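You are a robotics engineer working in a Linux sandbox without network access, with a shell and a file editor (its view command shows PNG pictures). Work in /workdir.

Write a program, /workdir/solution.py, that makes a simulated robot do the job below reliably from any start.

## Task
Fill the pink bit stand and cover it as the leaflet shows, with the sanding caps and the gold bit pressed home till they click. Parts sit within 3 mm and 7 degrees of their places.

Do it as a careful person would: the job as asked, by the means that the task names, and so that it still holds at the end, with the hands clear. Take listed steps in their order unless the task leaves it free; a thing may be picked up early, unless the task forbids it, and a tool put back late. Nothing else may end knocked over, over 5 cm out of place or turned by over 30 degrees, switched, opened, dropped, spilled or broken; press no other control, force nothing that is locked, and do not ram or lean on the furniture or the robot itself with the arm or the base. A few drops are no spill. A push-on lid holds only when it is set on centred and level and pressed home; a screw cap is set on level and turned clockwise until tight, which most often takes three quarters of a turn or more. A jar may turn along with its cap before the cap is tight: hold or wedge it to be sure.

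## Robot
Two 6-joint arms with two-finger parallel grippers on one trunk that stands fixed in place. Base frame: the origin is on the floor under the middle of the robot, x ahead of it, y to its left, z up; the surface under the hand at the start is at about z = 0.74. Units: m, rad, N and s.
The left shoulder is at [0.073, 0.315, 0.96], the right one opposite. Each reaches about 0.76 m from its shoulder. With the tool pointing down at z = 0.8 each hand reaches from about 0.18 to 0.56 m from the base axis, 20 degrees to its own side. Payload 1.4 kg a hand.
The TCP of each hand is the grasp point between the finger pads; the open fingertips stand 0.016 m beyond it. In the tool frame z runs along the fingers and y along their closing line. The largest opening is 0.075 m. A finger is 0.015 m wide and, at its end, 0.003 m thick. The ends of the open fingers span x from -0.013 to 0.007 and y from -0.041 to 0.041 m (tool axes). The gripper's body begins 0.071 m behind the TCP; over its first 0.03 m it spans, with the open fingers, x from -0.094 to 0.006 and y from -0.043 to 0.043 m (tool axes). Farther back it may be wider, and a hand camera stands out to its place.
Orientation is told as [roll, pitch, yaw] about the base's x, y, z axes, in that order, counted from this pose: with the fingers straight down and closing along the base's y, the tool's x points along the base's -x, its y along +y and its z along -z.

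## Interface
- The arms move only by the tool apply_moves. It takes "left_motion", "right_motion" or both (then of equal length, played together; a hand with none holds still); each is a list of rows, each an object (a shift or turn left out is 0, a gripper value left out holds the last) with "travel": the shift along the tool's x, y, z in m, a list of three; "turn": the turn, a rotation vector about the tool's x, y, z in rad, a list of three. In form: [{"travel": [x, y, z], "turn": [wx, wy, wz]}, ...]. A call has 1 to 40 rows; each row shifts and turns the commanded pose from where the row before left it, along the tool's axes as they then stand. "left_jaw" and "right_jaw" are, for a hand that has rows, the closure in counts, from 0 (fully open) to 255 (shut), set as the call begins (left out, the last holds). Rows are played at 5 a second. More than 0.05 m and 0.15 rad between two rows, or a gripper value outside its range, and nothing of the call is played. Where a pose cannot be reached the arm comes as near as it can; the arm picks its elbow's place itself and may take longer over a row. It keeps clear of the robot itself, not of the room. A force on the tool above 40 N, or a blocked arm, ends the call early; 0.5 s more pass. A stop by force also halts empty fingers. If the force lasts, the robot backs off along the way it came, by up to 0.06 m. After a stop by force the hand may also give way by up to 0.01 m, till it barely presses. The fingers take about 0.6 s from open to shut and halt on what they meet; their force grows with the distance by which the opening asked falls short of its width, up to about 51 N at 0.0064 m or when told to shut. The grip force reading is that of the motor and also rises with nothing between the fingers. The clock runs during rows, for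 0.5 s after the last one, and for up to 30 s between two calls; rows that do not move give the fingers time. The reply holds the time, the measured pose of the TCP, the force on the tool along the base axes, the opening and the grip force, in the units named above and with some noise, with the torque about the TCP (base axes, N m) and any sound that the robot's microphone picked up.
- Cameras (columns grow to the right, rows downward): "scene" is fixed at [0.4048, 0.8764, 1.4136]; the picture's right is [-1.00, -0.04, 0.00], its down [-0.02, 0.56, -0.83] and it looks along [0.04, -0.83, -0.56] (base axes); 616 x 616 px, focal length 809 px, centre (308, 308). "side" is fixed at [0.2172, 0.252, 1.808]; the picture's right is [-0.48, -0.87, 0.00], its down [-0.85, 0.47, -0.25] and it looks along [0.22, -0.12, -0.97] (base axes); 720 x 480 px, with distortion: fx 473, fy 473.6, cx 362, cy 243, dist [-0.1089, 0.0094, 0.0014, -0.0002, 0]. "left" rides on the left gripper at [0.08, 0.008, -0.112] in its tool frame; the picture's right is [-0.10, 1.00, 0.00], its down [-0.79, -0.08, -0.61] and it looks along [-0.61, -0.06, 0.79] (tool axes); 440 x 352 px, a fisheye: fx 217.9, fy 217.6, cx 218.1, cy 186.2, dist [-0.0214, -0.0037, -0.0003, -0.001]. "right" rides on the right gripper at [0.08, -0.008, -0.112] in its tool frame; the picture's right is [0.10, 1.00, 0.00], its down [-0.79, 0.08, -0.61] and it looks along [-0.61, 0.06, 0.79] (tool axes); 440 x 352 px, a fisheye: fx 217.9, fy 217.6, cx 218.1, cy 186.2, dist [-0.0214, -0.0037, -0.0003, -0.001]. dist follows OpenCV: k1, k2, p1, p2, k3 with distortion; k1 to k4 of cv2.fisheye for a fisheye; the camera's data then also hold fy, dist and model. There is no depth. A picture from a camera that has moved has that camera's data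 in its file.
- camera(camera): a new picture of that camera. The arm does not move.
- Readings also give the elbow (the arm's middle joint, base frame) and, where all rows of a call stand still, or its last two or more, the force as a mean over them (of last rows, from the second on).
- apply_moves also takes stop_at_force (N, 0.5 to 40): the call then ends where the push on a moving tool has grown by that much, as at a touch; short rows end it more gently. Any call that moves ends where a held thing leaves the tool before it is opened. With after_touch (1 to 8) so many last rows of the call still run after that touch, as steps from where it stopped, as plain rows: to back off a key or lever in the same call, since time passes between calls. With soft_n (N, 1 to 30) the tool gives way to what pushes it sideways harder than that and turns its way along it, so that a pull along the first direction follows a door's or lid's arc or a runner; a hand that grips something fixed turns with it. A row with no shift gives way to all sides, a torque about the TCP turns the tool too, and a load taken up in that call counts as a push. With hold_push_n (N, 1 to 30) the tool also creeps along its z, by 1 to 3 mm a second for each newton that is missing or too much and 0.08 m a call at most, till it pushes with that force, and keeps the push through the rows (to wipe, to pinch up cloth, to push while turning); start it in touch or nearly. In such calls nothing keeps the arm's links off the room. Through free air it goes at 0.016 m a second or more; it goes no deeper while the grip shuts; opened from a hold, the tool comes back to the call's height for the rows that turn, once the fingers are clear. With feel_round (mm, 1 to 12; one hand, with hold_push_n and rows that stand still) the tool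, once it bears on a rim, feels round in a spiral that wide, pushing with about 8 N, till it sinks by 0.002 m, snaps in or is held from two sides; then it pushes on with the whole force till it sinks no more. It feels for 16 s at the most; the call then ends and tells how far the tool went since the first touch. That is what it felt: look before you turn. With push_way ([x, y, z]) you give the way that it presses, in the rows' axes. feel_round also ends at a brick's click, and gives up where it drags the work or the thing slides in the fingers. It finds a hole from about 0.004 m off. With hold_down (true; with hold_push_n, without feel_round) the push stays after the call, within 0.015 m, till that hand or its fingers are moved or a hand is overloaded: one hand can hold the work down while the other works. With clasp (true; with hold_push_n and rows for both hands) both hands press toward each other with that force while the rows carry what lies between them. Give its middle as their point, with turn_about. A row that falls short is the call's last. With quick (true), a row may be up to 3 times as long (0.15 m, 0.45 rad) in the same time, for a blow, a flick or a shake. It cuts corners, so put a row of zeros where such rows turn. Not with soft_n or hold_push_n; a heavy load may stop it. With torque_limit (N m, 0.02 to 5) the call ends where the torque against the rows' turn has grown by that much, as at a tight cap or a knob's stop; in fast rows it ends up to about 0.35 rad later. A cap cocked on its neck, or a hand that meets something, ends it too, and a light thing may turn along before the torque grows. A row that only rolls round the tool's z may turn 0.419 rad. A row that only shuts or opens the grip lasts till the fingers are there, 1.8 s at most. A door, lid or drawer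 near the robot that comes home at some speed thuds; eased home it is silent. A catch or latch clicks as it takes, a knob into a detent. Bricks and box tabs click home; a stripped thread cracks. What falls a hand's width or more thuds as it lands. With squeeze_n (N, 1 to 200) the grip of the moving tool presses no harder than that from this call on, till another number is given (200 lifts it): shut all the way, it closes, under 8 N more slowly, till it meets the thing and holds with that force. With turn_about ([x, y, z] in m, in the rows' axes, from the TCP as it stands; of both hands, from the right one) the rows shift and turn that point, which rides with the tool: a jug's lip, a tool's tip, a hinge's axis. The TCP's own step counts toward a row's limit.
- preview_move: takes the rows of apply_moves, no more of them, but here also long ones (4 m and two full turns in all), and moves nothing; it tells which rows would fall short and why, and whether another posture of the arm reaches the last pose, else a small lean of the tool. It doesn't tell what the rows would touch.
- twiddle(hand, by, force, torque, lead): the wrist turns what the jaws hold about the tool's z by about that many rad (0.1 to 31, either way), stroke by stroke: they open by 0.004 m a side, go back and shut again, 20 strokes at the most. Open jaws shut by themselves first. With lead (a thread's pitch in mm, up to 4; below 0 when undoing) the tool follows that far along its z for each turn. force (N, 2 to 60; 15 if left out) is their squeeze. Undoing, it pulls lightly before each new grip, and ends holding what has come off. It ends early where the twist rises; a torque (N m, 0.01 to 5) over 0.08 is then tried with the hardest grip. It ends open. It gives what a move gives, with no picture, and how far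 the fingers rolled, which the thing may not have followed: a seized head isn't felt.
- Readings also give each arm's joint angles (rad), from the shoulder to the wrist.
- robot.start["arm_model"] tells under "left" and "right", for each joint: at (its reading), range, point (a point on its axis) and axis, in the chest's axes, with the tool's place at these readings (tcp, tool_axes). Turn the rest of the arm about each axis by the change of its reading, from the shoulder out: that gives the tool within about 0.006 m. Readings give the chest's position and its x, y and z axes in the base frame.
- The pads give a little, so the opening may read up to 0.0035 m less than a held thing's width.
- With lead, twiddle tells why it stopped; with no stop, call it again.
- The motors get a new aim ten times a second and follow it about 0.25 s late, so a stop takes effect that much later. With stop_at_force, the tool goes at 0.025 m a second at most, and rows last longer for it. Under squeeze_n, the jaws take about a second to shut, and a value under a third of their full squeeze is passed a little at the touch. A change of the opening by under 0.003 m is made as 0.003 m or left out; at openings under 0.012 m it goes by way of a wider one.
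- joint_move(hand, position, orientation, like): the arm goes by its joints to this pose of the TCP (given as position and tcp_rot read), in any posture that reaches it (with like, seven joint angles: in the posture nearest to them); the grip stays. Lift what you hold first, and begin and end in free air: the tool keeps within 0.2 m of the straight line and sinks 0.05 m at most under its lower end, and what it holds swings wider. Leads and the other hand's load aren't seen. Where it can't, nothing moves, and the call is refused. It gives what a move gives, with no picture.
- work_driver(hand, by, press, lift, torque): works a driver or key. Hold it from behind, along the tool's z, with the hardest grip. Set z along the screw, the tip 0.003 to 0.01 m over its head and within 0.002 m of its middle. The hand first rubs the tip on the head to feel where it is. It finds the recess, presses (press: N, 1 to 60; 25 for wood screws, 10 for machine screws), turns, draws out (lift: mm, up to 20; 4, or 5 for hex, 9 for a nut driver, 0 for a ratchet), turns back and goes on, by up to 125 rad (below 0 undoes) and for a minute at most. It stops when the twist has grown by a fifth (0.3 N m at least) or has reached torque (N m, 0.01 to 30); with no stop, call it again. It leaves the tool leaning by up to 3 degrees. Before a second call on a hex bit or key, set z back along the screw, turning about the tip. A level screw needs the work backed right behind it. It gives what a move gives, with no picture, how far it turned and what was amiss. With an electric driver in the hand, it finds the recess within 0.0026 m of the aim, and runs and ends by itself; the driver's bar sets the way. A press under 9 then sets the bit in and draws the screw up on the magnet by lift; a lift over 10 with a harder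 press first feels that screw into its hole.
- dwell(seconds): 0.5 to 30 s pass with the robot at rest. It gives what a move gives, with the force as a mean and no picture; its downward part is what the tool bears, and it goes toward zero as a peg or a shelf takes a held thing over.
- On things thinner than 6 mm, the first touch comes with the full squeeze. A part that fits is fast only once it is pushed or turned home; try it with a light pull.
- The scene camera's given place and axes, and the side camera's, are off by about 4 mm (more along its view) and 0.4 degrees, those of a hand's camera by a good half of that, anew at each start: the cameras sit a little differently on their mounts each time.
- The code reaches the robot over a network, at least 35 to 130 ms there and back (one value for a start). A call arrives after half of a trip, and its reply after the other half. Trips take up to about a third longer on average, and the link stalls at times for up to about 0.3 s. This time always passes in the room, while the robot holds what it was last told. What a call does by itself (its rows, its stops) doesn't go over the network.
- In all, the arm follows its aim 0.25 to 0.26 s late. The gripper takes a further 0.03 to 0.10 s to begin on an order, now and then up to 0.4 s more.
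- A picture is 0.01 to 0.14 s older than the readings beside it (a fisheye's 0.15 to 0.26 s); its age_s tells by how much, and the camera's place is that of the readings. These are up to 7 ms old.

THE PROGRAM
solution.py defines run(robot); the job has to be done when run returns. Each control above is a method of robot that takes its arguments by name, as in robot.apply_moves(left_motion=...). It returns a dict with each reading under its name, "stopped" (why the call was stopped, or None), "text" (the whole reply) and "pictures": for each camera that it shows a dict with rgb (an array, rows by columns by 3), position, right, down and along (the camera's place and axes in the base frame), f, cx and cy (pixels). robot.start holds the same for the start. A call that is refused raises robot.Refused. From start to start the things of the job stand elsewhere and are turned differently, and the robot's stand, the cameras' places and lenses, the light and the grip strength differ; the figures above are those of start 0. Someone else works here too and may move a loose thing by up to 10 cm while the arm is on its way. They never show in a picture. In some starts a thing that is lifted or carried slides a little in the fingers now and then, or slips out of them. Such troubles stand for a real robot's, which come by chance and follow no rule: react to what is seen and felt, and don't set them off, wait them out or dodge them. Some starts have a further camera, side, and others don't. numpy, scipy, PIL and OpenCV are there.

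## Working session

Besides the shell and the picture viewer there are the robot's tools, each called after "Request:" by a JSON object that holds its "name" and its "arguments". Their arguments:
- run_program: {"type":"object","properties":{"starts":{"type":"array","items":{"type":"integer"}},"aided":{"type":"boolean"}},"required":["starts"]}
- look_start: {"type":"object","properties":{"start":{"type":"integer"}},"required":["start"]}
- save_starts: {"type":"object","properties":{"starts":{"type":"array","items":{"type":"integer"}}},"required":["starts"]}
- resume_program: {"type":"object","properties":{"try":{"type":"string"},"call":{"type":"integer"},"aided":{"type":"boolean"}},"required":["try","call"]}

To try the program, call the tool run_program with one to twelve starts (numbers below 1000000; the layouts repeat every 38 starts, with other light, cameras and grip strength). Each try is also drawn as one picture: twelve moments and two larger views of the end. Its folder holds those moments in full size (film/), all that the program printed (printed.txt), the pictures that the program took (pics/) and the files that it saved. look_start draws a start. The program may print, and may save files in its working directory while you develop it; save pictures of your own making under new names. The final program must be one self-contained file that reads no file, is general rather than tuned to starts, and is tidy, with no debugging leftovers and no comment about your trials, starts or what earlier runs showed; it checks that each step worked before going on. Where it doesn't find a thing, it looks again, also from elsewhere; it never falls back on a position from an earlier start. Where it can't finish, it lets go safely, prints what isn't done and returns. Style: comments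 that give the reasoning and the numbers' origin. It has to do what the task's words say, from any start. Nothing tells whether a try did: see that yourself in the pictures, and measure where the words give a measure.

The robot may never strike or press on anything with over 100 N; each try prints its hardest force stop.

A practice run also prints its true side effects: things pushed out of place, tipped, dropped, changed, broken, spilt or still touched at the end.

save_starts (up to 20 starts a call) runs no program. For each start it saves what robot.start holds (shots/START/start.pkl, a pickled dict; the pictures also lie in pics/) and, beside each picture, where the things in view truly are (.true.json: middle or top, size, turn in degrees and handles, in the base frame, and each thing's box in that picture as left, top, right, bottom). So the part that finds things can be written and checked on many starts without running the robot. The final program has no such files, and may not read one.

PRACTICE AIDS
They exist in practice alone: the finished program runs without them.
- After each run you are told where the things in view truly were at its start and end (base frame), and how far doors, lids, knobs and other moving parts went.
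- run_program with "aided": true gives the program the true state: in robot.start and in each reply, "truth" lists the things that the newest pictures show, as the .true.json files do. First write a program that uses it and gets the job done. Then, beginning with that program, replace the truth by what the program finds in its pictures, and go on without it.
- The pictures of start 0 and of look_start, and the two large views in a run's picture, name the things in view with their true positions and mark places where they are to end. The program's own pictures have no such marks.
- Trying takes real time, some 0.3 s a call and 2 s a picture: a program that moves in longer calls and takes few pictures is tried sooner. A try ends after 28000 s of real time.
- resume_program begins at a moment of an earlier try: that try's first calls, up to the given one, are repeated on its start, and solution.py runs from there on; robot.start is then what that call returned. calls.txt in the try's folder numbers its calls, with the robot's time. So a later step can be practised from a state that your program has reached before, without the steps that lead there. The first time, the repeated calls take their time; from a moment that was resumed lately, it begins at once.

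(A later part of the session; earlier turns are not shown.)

View /workdir/runs/038_start6/film.png

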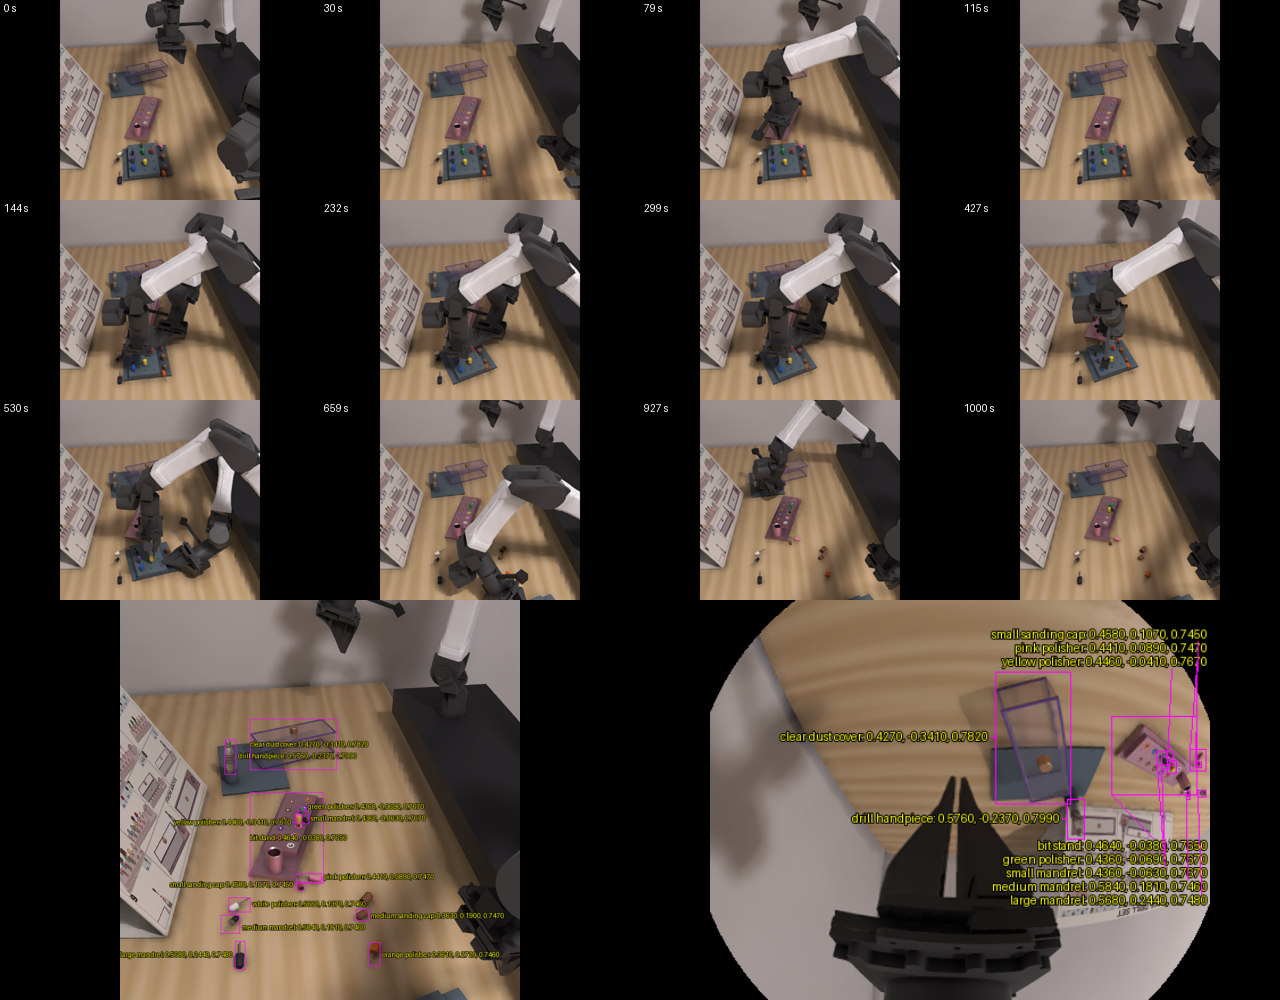

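```bash
cd /workdir/src; wc -l *.py; cat k_job.py
```

```text
   260 a_base.py
   159 b_arm.py
   312 c_marks.py
   185 d_track.py
   100 e_room.py
   230 f_rig.py
   324 g_parts.py
   230 h_plan.py
   109 i_gauge.py
   287 j_scene.py
   584 k_job.py
  2780 total
from j_scene import *


# ---------------------------------------------------------------- the job

SIZES = ("small", "medium", "large")
STEPS = [("orange", "blue", "green"), ("yellow", "pink", "white"), tuple(size + " mandrel" for size in SIZES),
         tuple(size + " cap" for size in SIZES), ("purple", "red"), ("cover",), ("handpiece",), ("gold",)]
ATTEMPTS = 9                       # for each thing; laying it out to take it anew uses one up
PINCH = np.array([0, 0, 0.012])    # the point of the tool that has to be exact in a grasp
EMPTY = 0.5 * MM                   # shut jaws read 0.1 mm, and 1 mm on a shank
COVER_SEAT = UP * STAND_BOXES[0].high[2]
CUP_FLOOR = np.array([*CUP[:2], 0.010])


class Socket:
    """A place in the stand's frame for a part's foot. The foot meets it at the mouth, is surely in from
    one depth on, is let go at another and comes to rest at a third. play scales the search for it."""

    def __init__(self, mouth, sure, let_go, rest, play=MM):
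        self.mouth, self.sure, self.let_go, self.play = mouth, sure, let_go, play
        self.seat = frame(None, mouth - UP * rest)


class Job:
    def __init__(self, robot):
        self.rig = Rig(robot)
        self.scene = Scene(self.rig)
        self.tracker, self.parts = self.rig.tracker, self.scene.parts
        self.done, self.doubts = set(), []
        self.tried = {name: [] for step in STEPS for name in step}      # grasps, so that the next differs
        self.bias = dict.fromkeys(HANDS, np.array([-0.5 * MM, 0]))       # where holes have turned out to be
        self.collet = None                 # the handpiece's top, in the stand's frame
        self.part = self.grip = None       # what is held, and how
        self.pinning = None                # the hand that holds the tray down
        self.cover_seat = None             # the one of its two like places that the held cover is to take

    def stand(self):
        return self.tracker.body("stand")

    def socket(self, part):
        """The holes have a cone from 1 mm over the block's top to 1 mm under it. A cap comes to rest on
        its mandrel's collar, and the mandrel tapers for its top 4 mm."""
        if part.name in HOLES:
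            return Socket(HOLES[part.name] + UP * MM, 6.5 * MM, 11 * MM, HOLE_DEPTH + MM)
        if part.is_cap:
            mandrel = self.parts[part.name.replace("cap", "mandrel")]
            shaft = mandrel.length - mandrel.profile[0, 0]
            top = HOLES[mandrel.name] + UP * (mandrel.length - HOLE_DEPTH)
            return Socket(top, 6 * MM, min(shaft - 2.5 * MM, 12 * MM), shaft, 1.3 * MM)
        if part.name == "handpiece":
            depth = CUP[2] - CUP_FLOOR[2]
            return Socket(CUP, 30 * MM, depth - MM, depth, 1.6 * MM)
        return Socket(self.collet, 6.5 * MM, 11 * MM, HOLE_DEPTH)

    def goal(self, part):
        """The part's frame when it is let go, and the loose things to keep clear of then."""
        socket = self.socket(part)
        below = self.parts.get(part.name.replace("cap", "mandrel"))
        return self.stand() @ frame(None, socket.mouth - UP * socket.let_go), self.scene.loose(part, below)

    def onward(self, part):
        goal, loose = self.goal(part)
        return {hand: goal_risks(self.rig.arms[hand], part, goal, self.scene.fixed(), loose) for hand in HANDS}

    # ------------------------------------------------------------ taking and laying down

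    def wedged(self, part):
        """Whether a bit sticks in the tray's block beside the holes, or has withstood a plain pull."""
        foot, neck = carry(inverse(self.tracker.body("tray")), [part.point(0), part.point(HOLE_DEPTH)])
        astray = norm((TRAY_HOLES - neck)[:, :2]).min() > 2 * MM or self.tried[part.name]
        return bool(part.is_bit and part.axis[2] > 0.6 and TRAY_BOXES[1].distance(foot) < 0.5 * MM and astray)

    def plan(self, part, onward=None, ignored=()):
        """A hand at full stretch is too soft to pull at a wedged bit."""
        fixed, loose, firm = self.scene.fixed(), self.scene.loose(*ignored), self.wedged(part)
        reach = {hand: norm(part.centre - SHOULDER[hand]) for hand in HANDS}
        hands = [hand for hand in HANDS if reach[hand] <= (min(reach.values()) if firm else 0.8)]
        plans = [best_grasp(self.rig.arms[hand], hand, part, onward and onward[hand], fixed, loose,
                            self.tried[part.name], firm) for hand in hands]
        return min([Plan(), *plans], key=lambda plan: plan.risk)

    def choose(self, part):
        """The least risky next move: take the part to its goal, lay it out, or lay out one that is in
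        its way. Returns the part to take, the grasp, and whether it is for the goal."""
        direct = self.plan(part, self.onward(part))
        options = [(direct.risk, part, direct, True)]
        if direct.risk > 0.17 and part.name != "handpiece":
            aside = self.plan(part)
            options.append((aside.risk + 0.1, part, aside, False))
        for other in self.parts.values():
            if (min(o[0] for o in options) > 0.3 and other is not part and other.centre is not None
                    and other.name not in self.scene.seats and norm(other.centre - part.centre) < 0.05):
                first = self.plan(other)
                options.append((first.risk + self.plan(part, None, [other]).risk + 0.1, other, first, False))
        DEV.log("options", [(round(o[0], 2), o[1].name, o[3]) for o in options])  #DEV
        risk, *choice = min(options, key=lambda option: option[0])
        if risk > 1:
            raise Setback("no way to take the " + part.name)
        return choice

    def hold(self, part, grip):
        self.part, self.grip = part, grip
        self.scene.loads[grip.hand] = part.balls(grip.held)

    def drop(self):
        """The hand no longer has its load; it will be looked for from under the fingers on."""
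        hand = self.grip.hand
        if self.part and self.part.centre is None:
            self.part.lose(np.r_[self.rig.pose(hand)[:2, 3], TABLE + 0.01])
        self.scene.loads[hand], self.part, self.grip = NO_LOAD, None, None

    def descend(self, hand, origin, goal):
        """Come down on a place from over it; the last stretch is short, so that it is straight."""
        for height, tries in ((0.012, 3), (0, 2)):
            self.rig.bring(hand, origin, goal + UP * height)
            self.rig.settle(hand, origin, goal + UP * height, tries=tries)

    def pin_tray(self, part, plan):
        """Hold the loose tray down with the hand that the plan leaves free, if there is room for it."""
        rig, scene, hand = self.rig, self.scene, OTHER[plan.hand]
        arm, tray = rig.arms[plan.hand], self.tracker.body("tray")
        puller = np.concatenate([arm_balls(arm, arm.angles(shifted(plan.pose, UP * h))) for h in (0, 0.04)])
        pin = best_pin(rig.arms[hand], hand, tray, part, scene.fixed(), scene.loose(), puller)
        DEV.log("pin", pin.risk, (carry(pin.pose, THUMB) - part.centre) / MM, pin.pose[:3, 2])  #DEV
        if pin.risk > 0.7:
            return
        scene.stow(plan.hand)
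        rig.travel(hand, shifted(pin.pose, UP * 0.04), scene.room(), jaw=0)
        scene.look(hand)
        if not alike(tray, self.tracker.body("tray")):
            raise Setback("the tray is no longer where it was")
        self.pinning = hand
        self.descend(hand, THUMB, carry(pin.pose, THUMB))
        self.press(hand, THUMB, 14, rig.clicks, 5 * MM)

    def unpin(self):
        """The hand that holds the tray goes up and then backward, away from the other."""
        rig, hand, self.pinning = self.rig, self.pinning, None
        if hand:
            for _ in range(2):                 # the first stage mostly unbends the arm
                rig.rise(hand, 0.025)
            rig.shift(hand, -0.09 * rig.pose(hand)[:3, 2])

    def draw_out(self, hand):
        """A wedged shank withstands a jerk, but yields to a steady pull by some 0.05 mm a second. The hand
        keeps 3 mm ahead of it, as its camera tells: that is about what the arm flexes before the tray lifts."""
        rig = self.rig
        tray = self.scene.sight_tray(hand, self.tracker.body("tray"))
        start = carry(rig.pose(hand), PINCH)
        spot = carry(inverse(tray), start)
        for _ in range(150):
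            ahead = carry(tray, spot)[2] - start[2]
            moved = carry(rig.pose(hand), PINCH) - start
            DEV.draw(self, ahead, moved[2] - ahead, tray)  #DEV
            if moved[2] - ahead > 2 * HOLE_DEPTH:          # the head may have crept as far in the fingers
                return
            step = np.clip(min(3 * MM - ahead, (rig.push(hand) + 13) * 0.5 * MM), -2 * MM, 3 * MM)
            rig.move(hand, UP * step - 0.4 * moved * (1, 1, 0), hold=1 if step > 1.5 * MM else 38)
            self.still_held()
            tray = self.scene.sight_tray(hand, tray)
        rig.jaws(hand, self.grip.opening)
        raise Setback("the " + self.part.name + " does not come out of the tray")

    def take(self, part, plan):
        rig, scene, hand, height = self.rig, self.scene, plan.hand, way_down(part)[-1]
        DEV.plan("take", part, plan)  #DEV
        wedged = self.wedged(part)
        self.tried[part.name].append(plan.pose)
        scene.stow(OTHER[hand])
        if wedged:
            self.pin_tray(part, plan)
        rig.travel(hand, shifted(plan.pose, UP * height), scene.room(), jaw=plan.opening)
        shift = scene.recheck(part, hand)
        self.descend(hand, PINCH, carry(plan.pose, PINCH) + shift)
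        DEV.log("miss", (carry(plan.pose, PINCH) + shift - carry(rig.pose(hand), PINCH)) / MM, "push", rig.push(hand))  #DEV
        DEV.snap(hand, "down", scene)  #DEV
        rig.play(hand, [], hold=6, jaw=0, squeeze_n=25 if part.is_cap else 200)
        self.tracker.loosen("tray", TOUCHED * (6 if wedged else 1))
        width = rig.opening(hand)
        DEV.log("width", width / MM, "planned", round(plan.width / MM, 1))  #DEV
        if not EMPTY < width < plan.width + 5 * MM:
            if width <= EMPTY:
                scene.ghosts.append(part.centre)
            rig.jaws(hand, plan.opening)
            raise Setback("the fingers did not close on the " + part.name)
        way = part.axis if part.is_bit and part.axis[2] > 0.8 else UP         # out of its hole
        part.lose(part.centre)
        self.hold(part, plan)
        if wedged:
            self.draw_out(hand)
        else:
            rig.move(hand, way * 0.5 * height, 0.01)
        rig.rise(hand, 0.6 * height)
        self.unpin()
        self.still_held()

    def still_held(self):
        if self.rig.opening(self.grip.hand) < EMPTY:
            raise Setback("it slipped out of the fingers")

    def lay_out(self):
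        """Put the held part on the bare end of the table, pointing the way that suits its goal."""
        rig, scene, part, grip = self.rig, self.scene, self.part, self.grip
        later = {hand: risks[SLANTS.searchsorted(54 * DEG)] for hand, risks in self.onward(part).items()}
        plan, lying = best_lay(rig.arms, grip, part, later, scene.fixed(), scene.loose())
        DEV.plan("lay", part, plan)  #DEV
        if lying is None:
            raise Setback("nowhere to lay the " + part.name)
        scene.stow(OTHER[grip.hand])
        rig.travel(grip.hand, shifted(plan.pose, UP * 0.035), scene.room(), scene.loads[grip.hand])
        scene.look(grip.hand)
        self.descend(grip.hand, PINCH, carry(plan.pose, PINCH))
        rig.jaws(grip.hand, max(plan.opening, rig.opening(grip.hand) + LET_GO))
        part.put(lying)
        self.tried[part.name].clear()
        self.drop()
        rig.rise(grip.hand, 0.045)

    def measure(self):
        """Show the held part to the other hand. It may turn out to be another size than it was taken for."""
        rig, scene, grip, hand = self.rig, self.scene, self.grip, self.grip.hand
        scene.stow(OTHER[hand])
        width = rig.opening(hand) + MM
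        kin = [p for p in self.parts.values() if p.colour == self.part.colour and p.name not in self.scene.seats]
        kin = [p for p in kin if np.abs(2 * p.radii - width).min() < 1.5 * MM] or [self.part]
        for showing, looking in gauge_poses(rig.arms, hand, Room(scene.boxes(), [scene.balls()])):
            rig.travel(hand, showing, scene.room(), scene.loads[hand])
            rig.travel(OTHER[hand], looking, scene.room(), jaw=0.004)
            picture = rig.picture(OTHER[hand])
            scene.stow(OTHER[hand])
            self.still_held()
            view = side_view(picture, rig.pose(hand), width)
            if not view: DEV.save(picture, "nofingers", width=width, hand=hand)  #DEV
            fits = [(*gauge(view, part, grip.held), part) for part in kin if view]
            share, held, part = max(fits, key=lambda f: f[0] + 0.05 * (f[2] is self.part), default=(0, None, None))
            DEV.gauge(view, fits, grip, width)  #DEV
            if share > 0.5:
                break
        if share <= 0.5:
            raise Setback("how the " + self.part.name + " is held is not to be seen")
        if part is not self.part:
            self.part.centre, self.part.axis = part.centre, part.axis
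            part.lose(None)
        grip.held, grip.width = held, width
        self.hold(part, grip)

    # ------------------------------------------------------------ putting in

    def sink(self, hand, origin, level, depths):
        """Lower a point of the tool to depths under a level, stage by stage, until it is stopped: it then
        lags behind the command, by about a millimetre for 2.5 N. Returns the depth reached and the lag."""
        rig = self.rig
        free, asked = rig.push(hand), level - carry(rig.pose(hand), origin)[2]
        for depth in depths:
            rig.move(hand, -UP * (depth - asked), 0.004)
            asked, reached = depth, level - carry(rig.pose(hand), origin)[2]
            if asked - reached > (1.3 * MM if rig.push(hand) > free + 4.5 else 4 * MM):
                break
        return reached, asked - reached

    def watch_goal(self):
        """A picture of the holding hand; returns whether it tells where the goal is. The handpiece
        leans anew whenever it is touched, so its collet is sighted itself."""
        view = self.scene.look(self.grip.hand, self.scene.marks)
        if self.part.name != "gold":
            return bool(view.marks)
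        contrast, found = find_collet([view], carry(self.stand(), self.collet), 6 * MM)
        DEV.log("collet sighted", round(contrast, 2), (found - carry(self.stand(), self.collet)) / MM)  #DEV
        if contrast > 0.2:
            self.collet = carry(inverse(self.stand()), found)
        return contrast > 0.2

    def thread(self, pokes=12):
        """Feel for a hole with the held part's foot. Each poke that is stopped speaks against the ground
< truncated lines 289-322 >
...0.6 mm for each newton, but not by more."""
        rig = self.rig
        spot = carry(rig.pose(hand), origin)
        for _ in range(30):
            moved = carry(rig.pose(hand), origin) - spot
            if rig.clicks > clicks or rig.push(hand) > most or norm(moved[:2]) > 6 * MM:
                break
            if -moved[2] > 12 * MM + 0.6 * MM * max(rig.push(hand), 0):
                return False
            rig.move(hand, -0.9 * moved * (1, 1, 0) - UP * step)
            DEV.log("  press", (carry(rig.pose(hand), origin) - spot) / MM, rig.push(hand), rig.clicks - clicks)  #DEV
        return True

    def ease(self, hand, aim):
        """Take the command back to where it was before a push, so that the tool leaves along its way in."""
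        rig = self.rig
        rig.follow(hand, rig.straight(hand, rig.pose(hand), shifted(rig.pose(hand), aim[:3, 3] - rig.aim[hand][:3, 3])), 0.01)

    def thumb(self, hand, top, most, clicks):
        """Press on a point with the shut fingertips, as upright as the arm can hold them there."""
        rig, scene = self.rig, self.scene
        azimuth, tilt = (a.ravel() for a in np.meshgrid(bearing(hand, top) + np.arange(-90, 91, 15) * DEG, SLANTS))
        poses = placed(tool_axes(azimuth, tilt), top, THUMB)
        under = Room([], [scene.balls()[norm((scene.balls()[:, :3] - top)[:, :2]) > 6 * MM]])
        risks = pose_risks(rig.arms[hand], poses, 0, scene.fixed(), under, (0, 0.02)) + 0.15 * tilt ** 2
        rig.travel(hand, shifted(poses[risks.argmin()], UP * 0.02), scene.room(), jaw=0)
        before = self.stand()
        scene.look(hand, scene.marks)
        top = carry(self.stand() @ inverse(before), top)
        rig.bring(hand, THUMB, top + UP * 4 * MM)
        rig.settle(hand, THUMB, top + UP * 2.5 * MM)
        unloaded = rig.aim[hand]
        self.press(hand, THUMB, most, clicks)
        self.ease(hand, unloaded)
        rig.rise(hand, 0.03)

    def over_goal(self):
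        """Carry the held part to just over its goal. The stand is looked at first from where nothing in
        it can be hit, as it may have been moved."""
        rig, scene, part, grip, hand = self.rig, self.scene, self.part, self.grip, self.grip.hand
        for _ in range(3):
            stand, (goal, loose) = self.stand(), self.goal(part)
            poses, risks = goal_plan(rig.arms[hand], goal, grip.held, grip.width, scene.fixed(), loose, way_down(part))
            DEV.log("goal risk", risks.min().round(2), "slant", round(slant_of(grip.held) / DEG))  #DEV
            if risks.min() > 0.4:
                raise Setback("the " + part.name + " cannot be put in as it is held")
            over = shifted(poses[risks.argmin()], UP * (self.socket(part).let_go + 0.04))
            rig.travel(hand, over, scene.room(), scene.loads[hand])
            self.still_held()
            if not self.watch_goal():
                scene.find_landmark("stand", OTHER[hand])
                scene.stow(OTHER[hand])
            if alike(stand, self.stand()):
                return rig.bring(hand, grip.held[:3, 3], carry(self.stand(), self.socket(part).mouth) + UP * 0.012)
        raise Setback("the stand does not stay put")

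    def put_in(self, clicks):
        """Take the held part to its place and let it go there. If it does not go in, it may have moved
        in the fingers, so it is measured again. The handpiece mirrors the room and cannot be measured."""
        rig, hand = self.rig, self.grip.hand
        for _ in range(2):
            if self.part.name != "handpiece":
                self.measure()
            part, grip = self.part, self.grip
            self.over_goal()
            if self.thread() and (part.name != "gold" or self.press(hand, grip.held[:3, 3], 30, clicks)):
                rig.jaws(hand, grip.width + LET_GO)
                part.put(self.stand() @ self.socket(part).seat)
                self.drop()
                rig.rise(hand, way_down(part)[-1])
                return part
            DEV.log("again")  #DEV
            rig.rise(hand, way_down(part)[-1] + 0.015)
        raise Setback("the " + self.part.name + " did not go in")

    def confirm(self, part, hand, clicks):
        """See that a part sits in its place, and press it home if it has to click or is stuck high."""
        scene, seat = self.scene, self.socket(part).seat
        if part.name == "handpiece":
            scene.seats[part.name] = seat
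            return self.find_top()
        within = 4 * MM
        if part.name == "gold":                    # it leans to and fro with the handpiece
            seat, within = frame(None, (*CUP[:2], seat[2, 3])), 11 * MM
        must_click = part.is_cap or part.name == "gold"
        for most in (22, 34, 34, 0):
            errors = (scene.seat_error(part, seat, scene.scan(part.centre, count, CLOSE, scene.marks, hand, 45 * DEG), within)
                      for count in (2, 4))
            error = next((error for error in errors if error is not None), None)
            if error is None:
                raise Setback("the " + part.name + " is not in its place")
            home = self.rig.clicks > clicks if must_click else error[2] < 2.5 * MM
            if home or not most:
                break
            top = carry(self.stand() @ seat, UP * part.length) + error * (1 if part.name == "gold" else (0.5, 0.5, 1))
            self.thumb(hand, top, most if must_click else 8, clicks)
        scene.seats[part.name] = seat
        if not home:
            self.doubts.append("the " + part.name + " is in its place, but not surely home")

    def find_top(self):
        """The handpiece has some play in its cup, so its collet has to be looked for."""
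        top = carry(self.stand(), CUP_FLOOR + UP * self.parts["handpiece"].length)
        self.collet = carry(inverse(self.stand()), self.scene.locate_collet(top, 6 * MM))

    def install(self, part):
        """One attempt to get a part into its place."""
        if part.name == "handpiece":
            part.centre = self.scene.locate_collet(part.point(part.length), 6 * MM) - UP * (part.length - part.middle)
        else:
            self.scene.locate(part)
        part, plan, for_goal = self.choose(part)
        self.take(part, plan)
        if not for_goal:
            return self.lay_out()
        clicks = self.rig.clicks
        part = self.put_in(clicks)
        self.confirm(part, plan.hand, clicks)
        self.done.add(part.name)

    # ------------------------------------------------------------ the cover

    def take_cover(self):
        """Take it by the knob, in a way that also suits one of its two like turns on the stand."""
        rig, scene = self.rig, self.scene
        scene.find_landmark("cover")
        scene.scan(carry(self.tracker.body("cover"), UP * 0.04), 2, (0.2, 0.23), list(LANDMARKS))
        cover, lifts = self.tracker.body("cover"), (0, 0.01, 0.03, 0.12)
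        DEV.cover("found", self)  #DEV
        azimuth, tilt, height = (a.ravel() for a in np.meshgrid(SPINS, SLANTS, np.arange(66, 73, 1.5) * MM))
        held = inverse_all(placed(tool_axes(azimuth, tilt), height[:, None] * UP, (0.001, 0, 0.01)))
        own = Room([COVER_BOX]).clearance(inverse_all(held), 0.04)
        keep = (own > 1.5 * MM) & (own < 3.2 * MM)
        held, poses, fixed = held[keep], cover @ inverse_all(held[keep]), scene.fixed("cover")
        options = []
        for hand in HANDS:
            first = pose_risks(rig.arms[hand], poses, 0.04, fixed, scene.loose(), lifts) + 0.1 * tilt[keep] ** 2
            for turn in (0, np.pi):
                seat = frame(rot(UP * turn), COVER_SEAT)
                goals = self.stand() @ seat @ inverse_all(held)
                risks = first + pose_risks(rig.arms[hand], goals, 0.03, fixed, scene.loose(), (0, 0.08))
                risks += 0.02 * norm(rig.arms[hand].angles(goals, 1) - rig.arms[hand].angles(poses, 1))
                i = risks.argmin()
                options.append((Plan(risks[i], hand, poses[i], 0.04, held[i], 0.018), seat))
        plan, seat = min(options, key=lambda option: option[0].risk)
        DEV.log("cover plan", plan.hand, round(plan.risk, 2), plan.pose[:3, 2].round(2).tolist(), "y in cover", plan.held[1, :3].round(2).tolist())  #DEV
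        if plan.risk > 1:
            raise Setback("no way to take the cover")
        scene.stow(OTHER[plan.hand])
        rig.travel(plan.hand, shifted(plan.pose, UP * 0.04), scene.room(), jaw=plan.opening)
        if "cover" not in scene.look(plan.hand, list(LANDMARKS)).marks or gap(cover, self.tracker.body("cover"))[0] > 0.01:
            raise Setback("the cover is no longer where it was")
        DEV.cover("hover", self)  #DEV
        self.descend(plan.hand, PINCH, carry(self.tracker.body("cover") @ inverse(plan.held), PINCH))
        rig.play(plan.hand, [], hold=6, jaw=0, squeeze_n=200)
        DEV.log("width", rig.opening(plan.hand) / MM)  #DEV
        if abs(rig.opening(plan.hand) - 0.017) > 3 * MM:
            rig.jaws(plan.hand, plan.opening)
            raise Setback("the fingers did not close on the cover's knob")
        self.grip = plan
        rims = np.concatenate([box_balls(Box(COVER_BOX.low, (*COVER_BOX.high[:2], z)), 0.012) for z in (0, 0.059)])
        scene.loads[plan.hand] = np.c_[carry(plan.held, rims[:, :3]), rims[:, 3]]
        self.cover_seat = seat
        rig.move(plan.hand, UP * 0.02, 0.008)

    def watch_cover(self, both):
        """Measure how the cover is held and where it is, in the same pictures as the stand."""
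        grip, hand = self.grip, self.grip.hand
        self.still_held()
        self.tracker.place("cover", self.rig.pose(hand) @ grip.held, IN_HAND)
        views = [self.scene.look(hand, ("stand", "cover"))]
        if both:
            middle = carry(self.tracker.body("cover"), UP * 0.02)
            views += self.scene.scan(middle, 1, (0.2, 0.23, 0.26), ("stand", "cover"), OTHER[hand], 45 * DEG)
        DEV.cover("watch " + str([v.marks for v in views]), self)  #DEV
        grip.held = inverse(self.rig.pose(hand)) @ self.tracker.body("cover")

    def cover_error(self, seat):
        """How far the cover's lower corners are from their places, at the most: (sideways, up)."""
        corners = COVER_BOX.corners()[::2]
        off = carry(self.tracker.body("cover"), corners) - carry(self.stand() @ seat, corners)
        return norm(off[:, :2]).max(), off[:, 2].max()

    def put_cover(self):
        rig, scene = self.rig, self.scene
        if not self.grip:
            self.take_cover()
        grip, hand, seat, drop = self.grip, self.grip.hand, self.cover_seat, STAND_TOP - COVER_SEAT[2]

        def over(height, aside=0):
            return self.stand() @ frame(None, (0, aside, height)) @ seat @ inverse(grip.held)

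        rig.rise(hand, max(TABLE + 0.19 - rig.pose(hand)[2, 3], 0.01))
        self.watch_cover(False)
        rig.travel(hand, over(0.08), scene.room("cover"), scene.loads[hand])
        self.watch_cover(False)
        rig.align(hand, over(0.06), grip.held[:3, 3])
        self.watch_cover(False)
        # Pictures tell least well how it is rolled about its length, so further tries go to the sides.
        for aside in np.array([0, 0, 1.3, -1.3, 2.4, -2.4]) * MM:
            rig.align(hand, over(drop + 5 * MM, aside), grip.held[:3, 3])
            self.watch_cover(True)
            rig.align(hand, over(drop + 2.5 * MM, aside), grip.held[:3, 3])
            depth, lag = self.sink(hand, grip.held[:3, 3], TABLE + STAND_TOP, np.array([3, 6, 9, 13]) * MM)
            self.watch_cover(True)
            DEV.log("cover depth", depth / MM, lag / MM, np.array(self.cover_error(seat)) / MM)  #DEV
            if self.cover_error(seat)[1] < 8 * MM:         # it is round the block, and can only fall home
                break
            rig.move(hand, UP * (depth + lag + 6 * MM))
        rig.jaws(hand, grip.opening)
        self.drop()
        rig.rise(hand, 0.04)
        self.tracker.place("cover", self.tracker.body("cover"), IN_HAND)
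        views = scene.scan(carry(self.stand(), UP * 0.03), 3, (0.2, 0.23), ("stand", "cover"), hand)
        DEV.cover("end " + str([v.marks for v in views]) + str(np.array(self.cover_error(seat)) / MM), self)  #DEV
        if max(self.cover_error(seat)) > 3.5 * MM or not any("cover" in view.marks for view in views):
            raise Setback("the cover does not sit")
        scene.marks += ("cover",)
        self.done.add("cover")

    # ------------------------------------------------------------ the whole

    def get_clear(self):
        """After a setback: raise the hands, and lay down a part that is still held."""
        rig = self.rig
        if self.grip and rig.opening(self.grip.hand) < EMPTY:
            self.drop()
        self.unpin()
        for hand in HANDS:
            if rig.pose(hand)[2, 3] < TABLE + 0.1:
                rig.rise(hand, 0.04)
        if self.part:
            self.lay_out()

    def let_go(self):
        """The last resort: lower what is held until it rests on something, and open."""
        if self.grip:
            hand, level = self.grip.hand, self.rig.pose(self.grip.hand)[2, 3]
            attempt(self.sink, hand, np.zeros(3), level, np.arange(0.004, level - TABLE - TIP, 0.004))
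            self.rig.jaws(hand, self.rig.opening(hand) + 2 * LET_GO)
            self.drop()
            self.rig.rise(hand, 0.06)

    def ready(self, name):
        """A cap needs its mandrel, and the gold bit the handpiece."""
        needs = "handpiece" if name == "gold" else name.replace("cap", "mandrel")
        return name not in self.done and (needs == name or needs in self.done)

    def hardship(self, name):
        """Upright parts go first, and those not yet found last: taking one away may bare another."""
        part = self.parts.get(name)
        return 1 if part is None or part.centre is None else 0.5 * (part.axis[2] < 0.8)

    def work(self):
        if not persist(self.scene.survey):
            return
        for step in STEPS:
            spent = dict.fromkeys(step, 0)
            while todo := [name for name in step if self.ready(name) and spent[name] < ATTEMPTS]:
                name = min(todo, key=lambda name: spent[name] // 2 + self.hardship(name))
                spent[name] += 1
                DEV.log("=====", name, spent[name], "t", self.rig.reply["time_s"])  #DEV
                worked = attempt(self.put_cover) if name == "cover" else attempt(self.install, self.parts[name])
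                if not worked and not persist(self.get_clear):
                    persist(self.let_go)
            persist(self.let_go)


def run(robot):
    job = Job(robot)
    DEV.job = job  #DEV
    job.work()
    for hand in HANDS:
        persist(job.scene.stow, hand)
    missing = [name for step in STEPS for name in step if name not in job.done]
    print("Not done: " + ", ".join(missing + job.doubts) if missing or job.doubts else "All is in its place.")
```

```bash
cd /workdir/src; sed -n 286,326p k_job.py; cat f_rig.py
```

```text
                self.watch_goal()
            socket = self.socket(self.part)
            mouth = carry(self.stand(), socket.mouth)
            spot = spots.reshape(-1, 2)[ndimage.gaussian_filter(chance, 2).argmax()]
            rig.bring(hand, foot, mouth + spot @ axes + UP * 3.5 * MM)
            rig.settle(hand, foot, mouth + spot @ axes + UP * 2.5 * MM, 0.5 * socket.play, 3)
            start = axes @ (carry(rig.pose(hand), foot) - mouth)
            depth, lag = self.sink(hand, foot, mouth[2], np.linspace(3 * MM, socket.let_go, int(socket.let_go / (2.8 * MM)) + 1))
            self.tracker.loosen("stand", TOUCHED / 2)
            end = axes @ (carry(rig.pose(hand), foot) - mouth)
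            DEV.log("poke", spot / MM, start / MM, end / MM, "depth", round(depth / MM, 1), "lag", round(lag / MM, 1), "push", rig.push(hand), DEV.truth(self.part, self, carry(rig.pose(hand), foot)))  #DEV
            self.still_held()
            if depth > socket.sure:
                self.bias[hand] = self.bias[hand] + 0.3 * (end - self.bias[hand]) * (MM / socket.play) ** 2
                return True
            for touched in (start, end):
                chance *= 1 - 0.7 * np.exp(-np.sum(((spots - touched) / (0.65 * socket.play)) ** 2, -1) / 2)
            rig.move(hand, UP * (depth + lag + 7 * MM))
        return False

    def press(self, hand, origin, most, clicks, step=2.2 * MM):
        """Push straight down until more than so many clicks have been heard or the force is reached. The
        soft arm would slide outward under the load, so each step also takes back the drift. Returns
        whether the tool met anything: it may seem to sink by 0.6 mm for each newton, but not by more."""
        rig = self.rig
        spot = carry(rig.pose(hand), origin)
        for _ in range(30):
            moved = carry(rig.pose(hand), origin) - spot
            if rig.clicks > clicks or rig.push(hand) > most or norm(moved[:2]) > 6 * MM:
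                break
            if -moved[2] > 12 * MM + 0.6 * MM * max(rig.push(hand), 0):
                return False
            rig.move(hand, -0.9 * moved * (1, 1, 0) - UP * step)
            DEV.log("  press", (carry(rig.pose(hand), origin) - spot) / MM, rig.push(hand), rig.clicks - clicks)  #DEV
        return True

    def ease(self, hand, aim):
        """Take the command back to where it was before a push, so that the tool leaves along its way in."""
        rig = self.rig
        rig.follow(hand, rig.straight(hand, rig.pose(hand), shifted(rig.pose(hand), aim[:3, 3] - rig.aim[hand][:3, 3])), 0.01)

from e_room import *


# ---------------------------------------------------------------- moving and looking

class Setback(Exception):
    """A step did not work; the job takes stock and tries again."""


def attempt(action, *args):
    """Do something; returns whether it worked."""
    try:
        action(*args)
        return True
    except Setback as setback:
        print("Setback:", setback)
        DEV.log("!!!!! SETBACK", setback)  #DEV
        return False


def persist(action, *args):
    return any(attempt(action, *args) for _ in range(3))


NO_LOAD = np.zeros((0, 4))
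# Out at the side, where a hand is in nobody's way.
PARKED = {hand: placed(tool_axes(side * 10 * DEG, 20 * DEG), np.array([0.27, side * 0.45, 0.96]))
          for hand, side in (("left", 1), ("right", -1))}
TRAVEL_ROOM = 0.02                 # the tool cuts corners by about this much at full speed


def hand_clouds(pose, opening):
    """A hand as convex pieces: each finger in two (its flare is hollow), then the boxes."""
    points = hand_points(opening)
    fingers, boxes = points[:-27 * len(HAND_BOXES)], points[-27 * len(HAND_BOXES):]
    pieces = [fingers[(side * fingers[:, 1] > 0) & part]
              for side in (-1, 1) for part in (fingers[:, 2] > -0.034, fingers[:, 2] < -0.03)]
    return [carry(pose, p) for p in pieces + np.split(boxes, len(HAND_BOXES))]


def ball_cloud(balls):
    corners = unit(np.array(np.meshgrid(*[(-1, 0, 1)] * 3)).reshape(3, -1).T)
    return (balls[:, None, :3] + balls[:, None, 3:] * corners).reshape(-1, 3)


def within_reach(path):
    """The first part of a path, up to where a joint nears its limit."""
    return path[:max(np.cumprod(leeway(path) > 0.02).sum(), 1)]


class Rig:
    """Both arms. Poses are true ones, in the world's frame; only the rows go by the motors' readings."""

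    def __init__(self, robot):
        self.robot, self.reply = robot, robot.start
        self.tracker = Tracker()
        self.arms = self.tracker.arms
        self.aim = {hand: reading_pose(self.reply, hand) for hand in HANDS}     # what is commanded
        self.q = {hand: self.arms[hand].read_angles(self.aim[hand]) for hand in HANDS}
        self.gain = {hand: np.ones(3) for hand in HANDS}
        self.clicks = 0                    # how many have been heard
        for hand in HANDS:
            self.arms[hand].mount = inverse(self.aim[hand]) @ View(hand, robot.start["pictures"][hand]).told
        self.tracker.apply(0)

    def pose(self, hand):
        return self.arms[hand].pose(self.q[hand])

    def opening(self, hand):
        return max(round(self.reply[hand + "_opening"], 4), 1e-4)

    def play(self, hand, postures, hold=1, jaw=None, **options):
        """Command the postures, one to a row, and stay at the last one for some more rows."""
        poses = [self.arms[hand].read_pose(np.clip(q, LOW_LIMIT, HIGH_LIMIT)) for q in postures]
        poses += (poses or [self.aim[hand]])[-1:] * hold
        if jaw is not None:
            options[hand + "_jaw"] = int(round(255 * (1 - min(jaw / WIDE_OPEN, 1))))
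        for first in range(0, len(poses), 40):
            chain = [self.aim[hand]] + poses[first:first + 40]
            steps = [twist(inverse(a) @ b) for a, b in zip(chain, chain[1:])]
            rows = [{"travel": s[:3].tolist(), "turn": s[3:].tolist()} for s in steps]
            try:
                self.reply = self.robot.apply_moves(**{hand + "_motion": rows}, **options)
            except self.robot.Refused as refusal:
                raise Setback(f"a move was refused: {refusal}")
            self.aim[hand] = chain[-1]
            self.clicks += sum(line.startswith("heard") and ("snap" in line or "click" in line)
                               for line in self.reply["text"].splitlines())
            for h in HANDS:
                q = self.arms[h].read_angles(reading_pose(self.reply, h))
                self.tracker.joints_turned(h, q - self.q[h])
                self.q[h] = q
            trouble = self.reply["stopped"] or ("out of reach" in self.reply["text"] and "out of reach")
            if trouble:                      # the robot then goes on from where it is
                self.aim[hand] = reading_pose(self.reply, hand)
                if len(postures) or self.reply["stopped"]:
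                    raise Setback(f"the {hand} arm stopped: {trouble}")

    def push(self, hand):
        """The upward force on the tool; the joints' friction is in it."""
        return self.reply[hand + "_contact_force"][2]

    def jaws(self, hand, opening, **options):
        self.play(hand, [], hold=3, jaw=opening, **options)

    def follow(self, hand, path, pace=0.04, **options):
        """Play a finely drawn path, slowly at both ends. What the command is ahead of the arm (its
        sag and friction) is kept, so that the tool does not jump at the start."""
        arm = self.arms[hand]
        path = path + arm.read_angles(self.aim[hand]) - self.q[hand]
        poses = arm.read_pose(path)
        # A row may hold 0.05 m and 0.15 rad, so a radian counts as a third of a metre.
        way = np.cumsum([0] + [max(d, a / 3) for d, a in map(gap, poses, poses[1:])])
        marks = [0]
        while marks[-1] < way[-1] or len(marks) < 2:
            marks.append(marks[-1] + min(pace, 0.01 + 0.8 * marks[-1], 0.005 + 0.6 * (way[-1] - marks[-1])))
        self.play(hand, np.stack([np.interp(marks[1:], way, joint) for joint in path.T], 1), **options)

    def straight(self, hand, start, goal):
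        """Postures along the straight line between two poses."""
        d, a = gap(start, goal)
        steps = np.linspace(0, 1, int(max(d / 0.01, a / 0.05)) + 2)
        return self.arms[hand].angles(np.array([blend(start, goal, t) for t in steps]))

    def move(self, hand, step, pace=0.02, **options):
        """Shift the tool in a straight line. It keeps the orientation that the soft wrist gives it."""
        path = self.straight(hand, self.pose(hand), shifted(self.pose(hand), step))
        if leeway(path).min() < 0:
            raise Setback("a straight move is out of reach")
        self.follow(hand, path, pace, **options)

    def bring(self, hand, origin, goal, pace=0.02):
        """Take a point of the tool straight to a place."""
        self.move(hand, goal - carry(self.pose(hand), origin), pace)

    def shift(self, hand, step):
        """Shift the tool in a straight line, as far as the arm can."""
        self.follow(hand, within_reach(self.straight(hand, self.pose(hand), shifted(self.pose(hand), step))), 0.02)

    def rise(self, hand, height):
        self.shift(hand, UP * height)

    def settle(self, hand, origin, goal, within=0.7 * MM, tries=4):
        """Correct until a point of the tool is at the goal; returns what is still missing. Friction
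        leaves some 0.6 mm at random after each move, so a full correction would only chase that."""
        for left in range(tries, -1, -1):
            miss = goal - carry(self.pose(hand), origin)
            if norm(miss) < within or not left:
                return miss
            step = 0.8 * miss * min(1, 0.012 / norm(miss))
            self.play(hand, [self.arms[hand].read_angles(shifted(self.aim[hand], step))], hold=0)

    def align(self, hand, goal, origin):
        """Go to a pose nearby, correcting the tool's turn as well as the place of a point of it."""
        for _ in range(4):
            self.follow(hand, self.straight(hand, self.pose(hand), goal), 0.015, hold=0)
            if gap(self.pose(hand), goal)[1] < 0.25 * DEG:
                break
        self.settle(hand, origin, carry(goal, origin), 0.5 * MM)

    def room_for(self, hand, postures, room, opening, load=NO_LOAD):
        """Least distance of the hand and its load (balls in the tool's frame) from anything."""
        poses = self.arms[hand].pose(postures)
        other = arm_balls(self.arms[OTHER[hand]], self.q[OTHER[hand]])
        least = [room.clearance(poses, opening), height_of_hand(poses, opening),
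                 ball_gap(arm_balls(self.arms[hand], postures), other)]
        if len(load):
            centres = carry_all(poses, load[:, :3])
            least.append((np.minimum(room.distance(centres), centres[..., 2] - TABLE) - load[:, 3]).min(1))
        return np.min(least, 0)

    def travel(self, hand, goal, room, load=NO_LOAD, jaw=None):
        """Go to a pose by the joints: directly if that is clear, else over the top or by the side."""
        arm, start = self.arms[hand], self.pose(hand)
        opening = round(max(self.opening(hand), jaw or 0), 3)
        routes = []
        for via in ([], [arm.angles(PARKED[hand])]):
            for lift in (0, 0.03, 0.06, 0.1, 0.15):
                up, down = (within_reach(self.straight(hand, M, shifted(M, UP * np.clip(0.98 - M[2, 3], 0, lift))))
                            for M in (start, goal))
                corners = [up[-1], *via, down[-1]]
                legs = [np.linspace(a, b, int(np.abs(b - a).max() / 0.04) + 2) for a, b in zip(corners, corners[1:])]
                path = np.concatenate([up, *legs, down[::-1]])
                clear = self.room_for(hand, path, room, opening, load)
                way = np.r_[0, np.cumsum(norm(np.diff(arm.pose(path)[:, :3, 3], axis=0)))]
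                wanted = np.minimum(np.minimum(clear[0] + way / 4, clear[-1] + (way[-1] - way) / 4), TRAVEL_ROOM)
                routes.append(((clear - wanted).min() - 0.02 * len(via), path))
                if (clear - wanted).min() > -2 * MM:
                    return self.follow(hand, path, jaw=jaw, hold=2)
        short, path = max(routes, key=lambda route: route[0])
        if short < -0.8 * TRAVEL_ROOM:
            raise Setback("no clear way for the " + hand + " hand")
        self.follow(hand, path, pace=0.02, jaw=jaw, hold=2)

    def viewpoints(self, hand, target, room, distances):
        """Clear poses from which a hand's camera sees a point above its fingers: (poses, sight lines)."""
        arm = self.arms[hand]
        azimuth, tilt, distance = (a.ravel() for a in np.meshgrid(
            bearing(hand, target) + np.arange(-120, 121, 15) * DEG, np.arange(-35, 61, 12) * DEG, distances))
        # The nearer the point, the higher in the picture it has to be for the fingers to pass over it.
        rise = np.interp(distance, (0.13, 0.2), (36 * DEG, 22 * DEG))
        sight = np.stack([0 * rise, -np.sin(rise), np.cos(rise)], 1) * distance[:, None] @ arm.true_mount[:3, :3].T
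        turns = tool_axes(azimuth, tilt)
        sight = np.einsum("nij,nj->ni", turns[:, :3, :3], sight)
        poses = placed(turns, target - sight, arm.true_mount[:3, 3])
        q = arm.angles(poses)
        good = (leeway(q) > 0.12) & (poses[:, 0, 3] > 0.2)
        good[good] = self.room_for(hand, q[good], room, round(self.opening(hand), 3)) > 0.022
        return poses[good], sight[good]

    def picture(self, hand):
        """A picture of a hand's camera, less its own fingers."""
        view = View(hand, self.robot.camera(camera=hand)["pictures"][hand])
        if self.opening(hand) > WIDE_OPEN - MM:
            self.tracker.see_fingers(view, hand, self.q[hand])
        view.pose = self.tracker.camera(hand, self.q[hand])
        view = view.without(hand_clouds(self.pose(hand), self.opening(hand))[:6], 1)
        self.gain[hand] = view.balance(self.gain[hand])
        return view

    def look(self, hand, marks, covers=()):
        """Take a picture and learn from the landmarks in it. covers are clouds of things that hide them."""
        view, other = self.picture(hand), OTHER[hand]
        links = arm_balls(self.arms[other], self.q[other])[:6]
        view = view.without(hand_clouds(self.pose(other), self.opening(other)) + [ball_cloud(links)], 4)
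        bare = view.without(covers, 2)
        marks = sorted(marks, key=lambda name: -self.tracker.prominence(bare, name))
        view.marks = [name for name in marks if self.tracker.follow(bare, hand, self.q[hand], name)]
        view.pose = self.tracker.camera(hand, self.q[hand])
        return view
```

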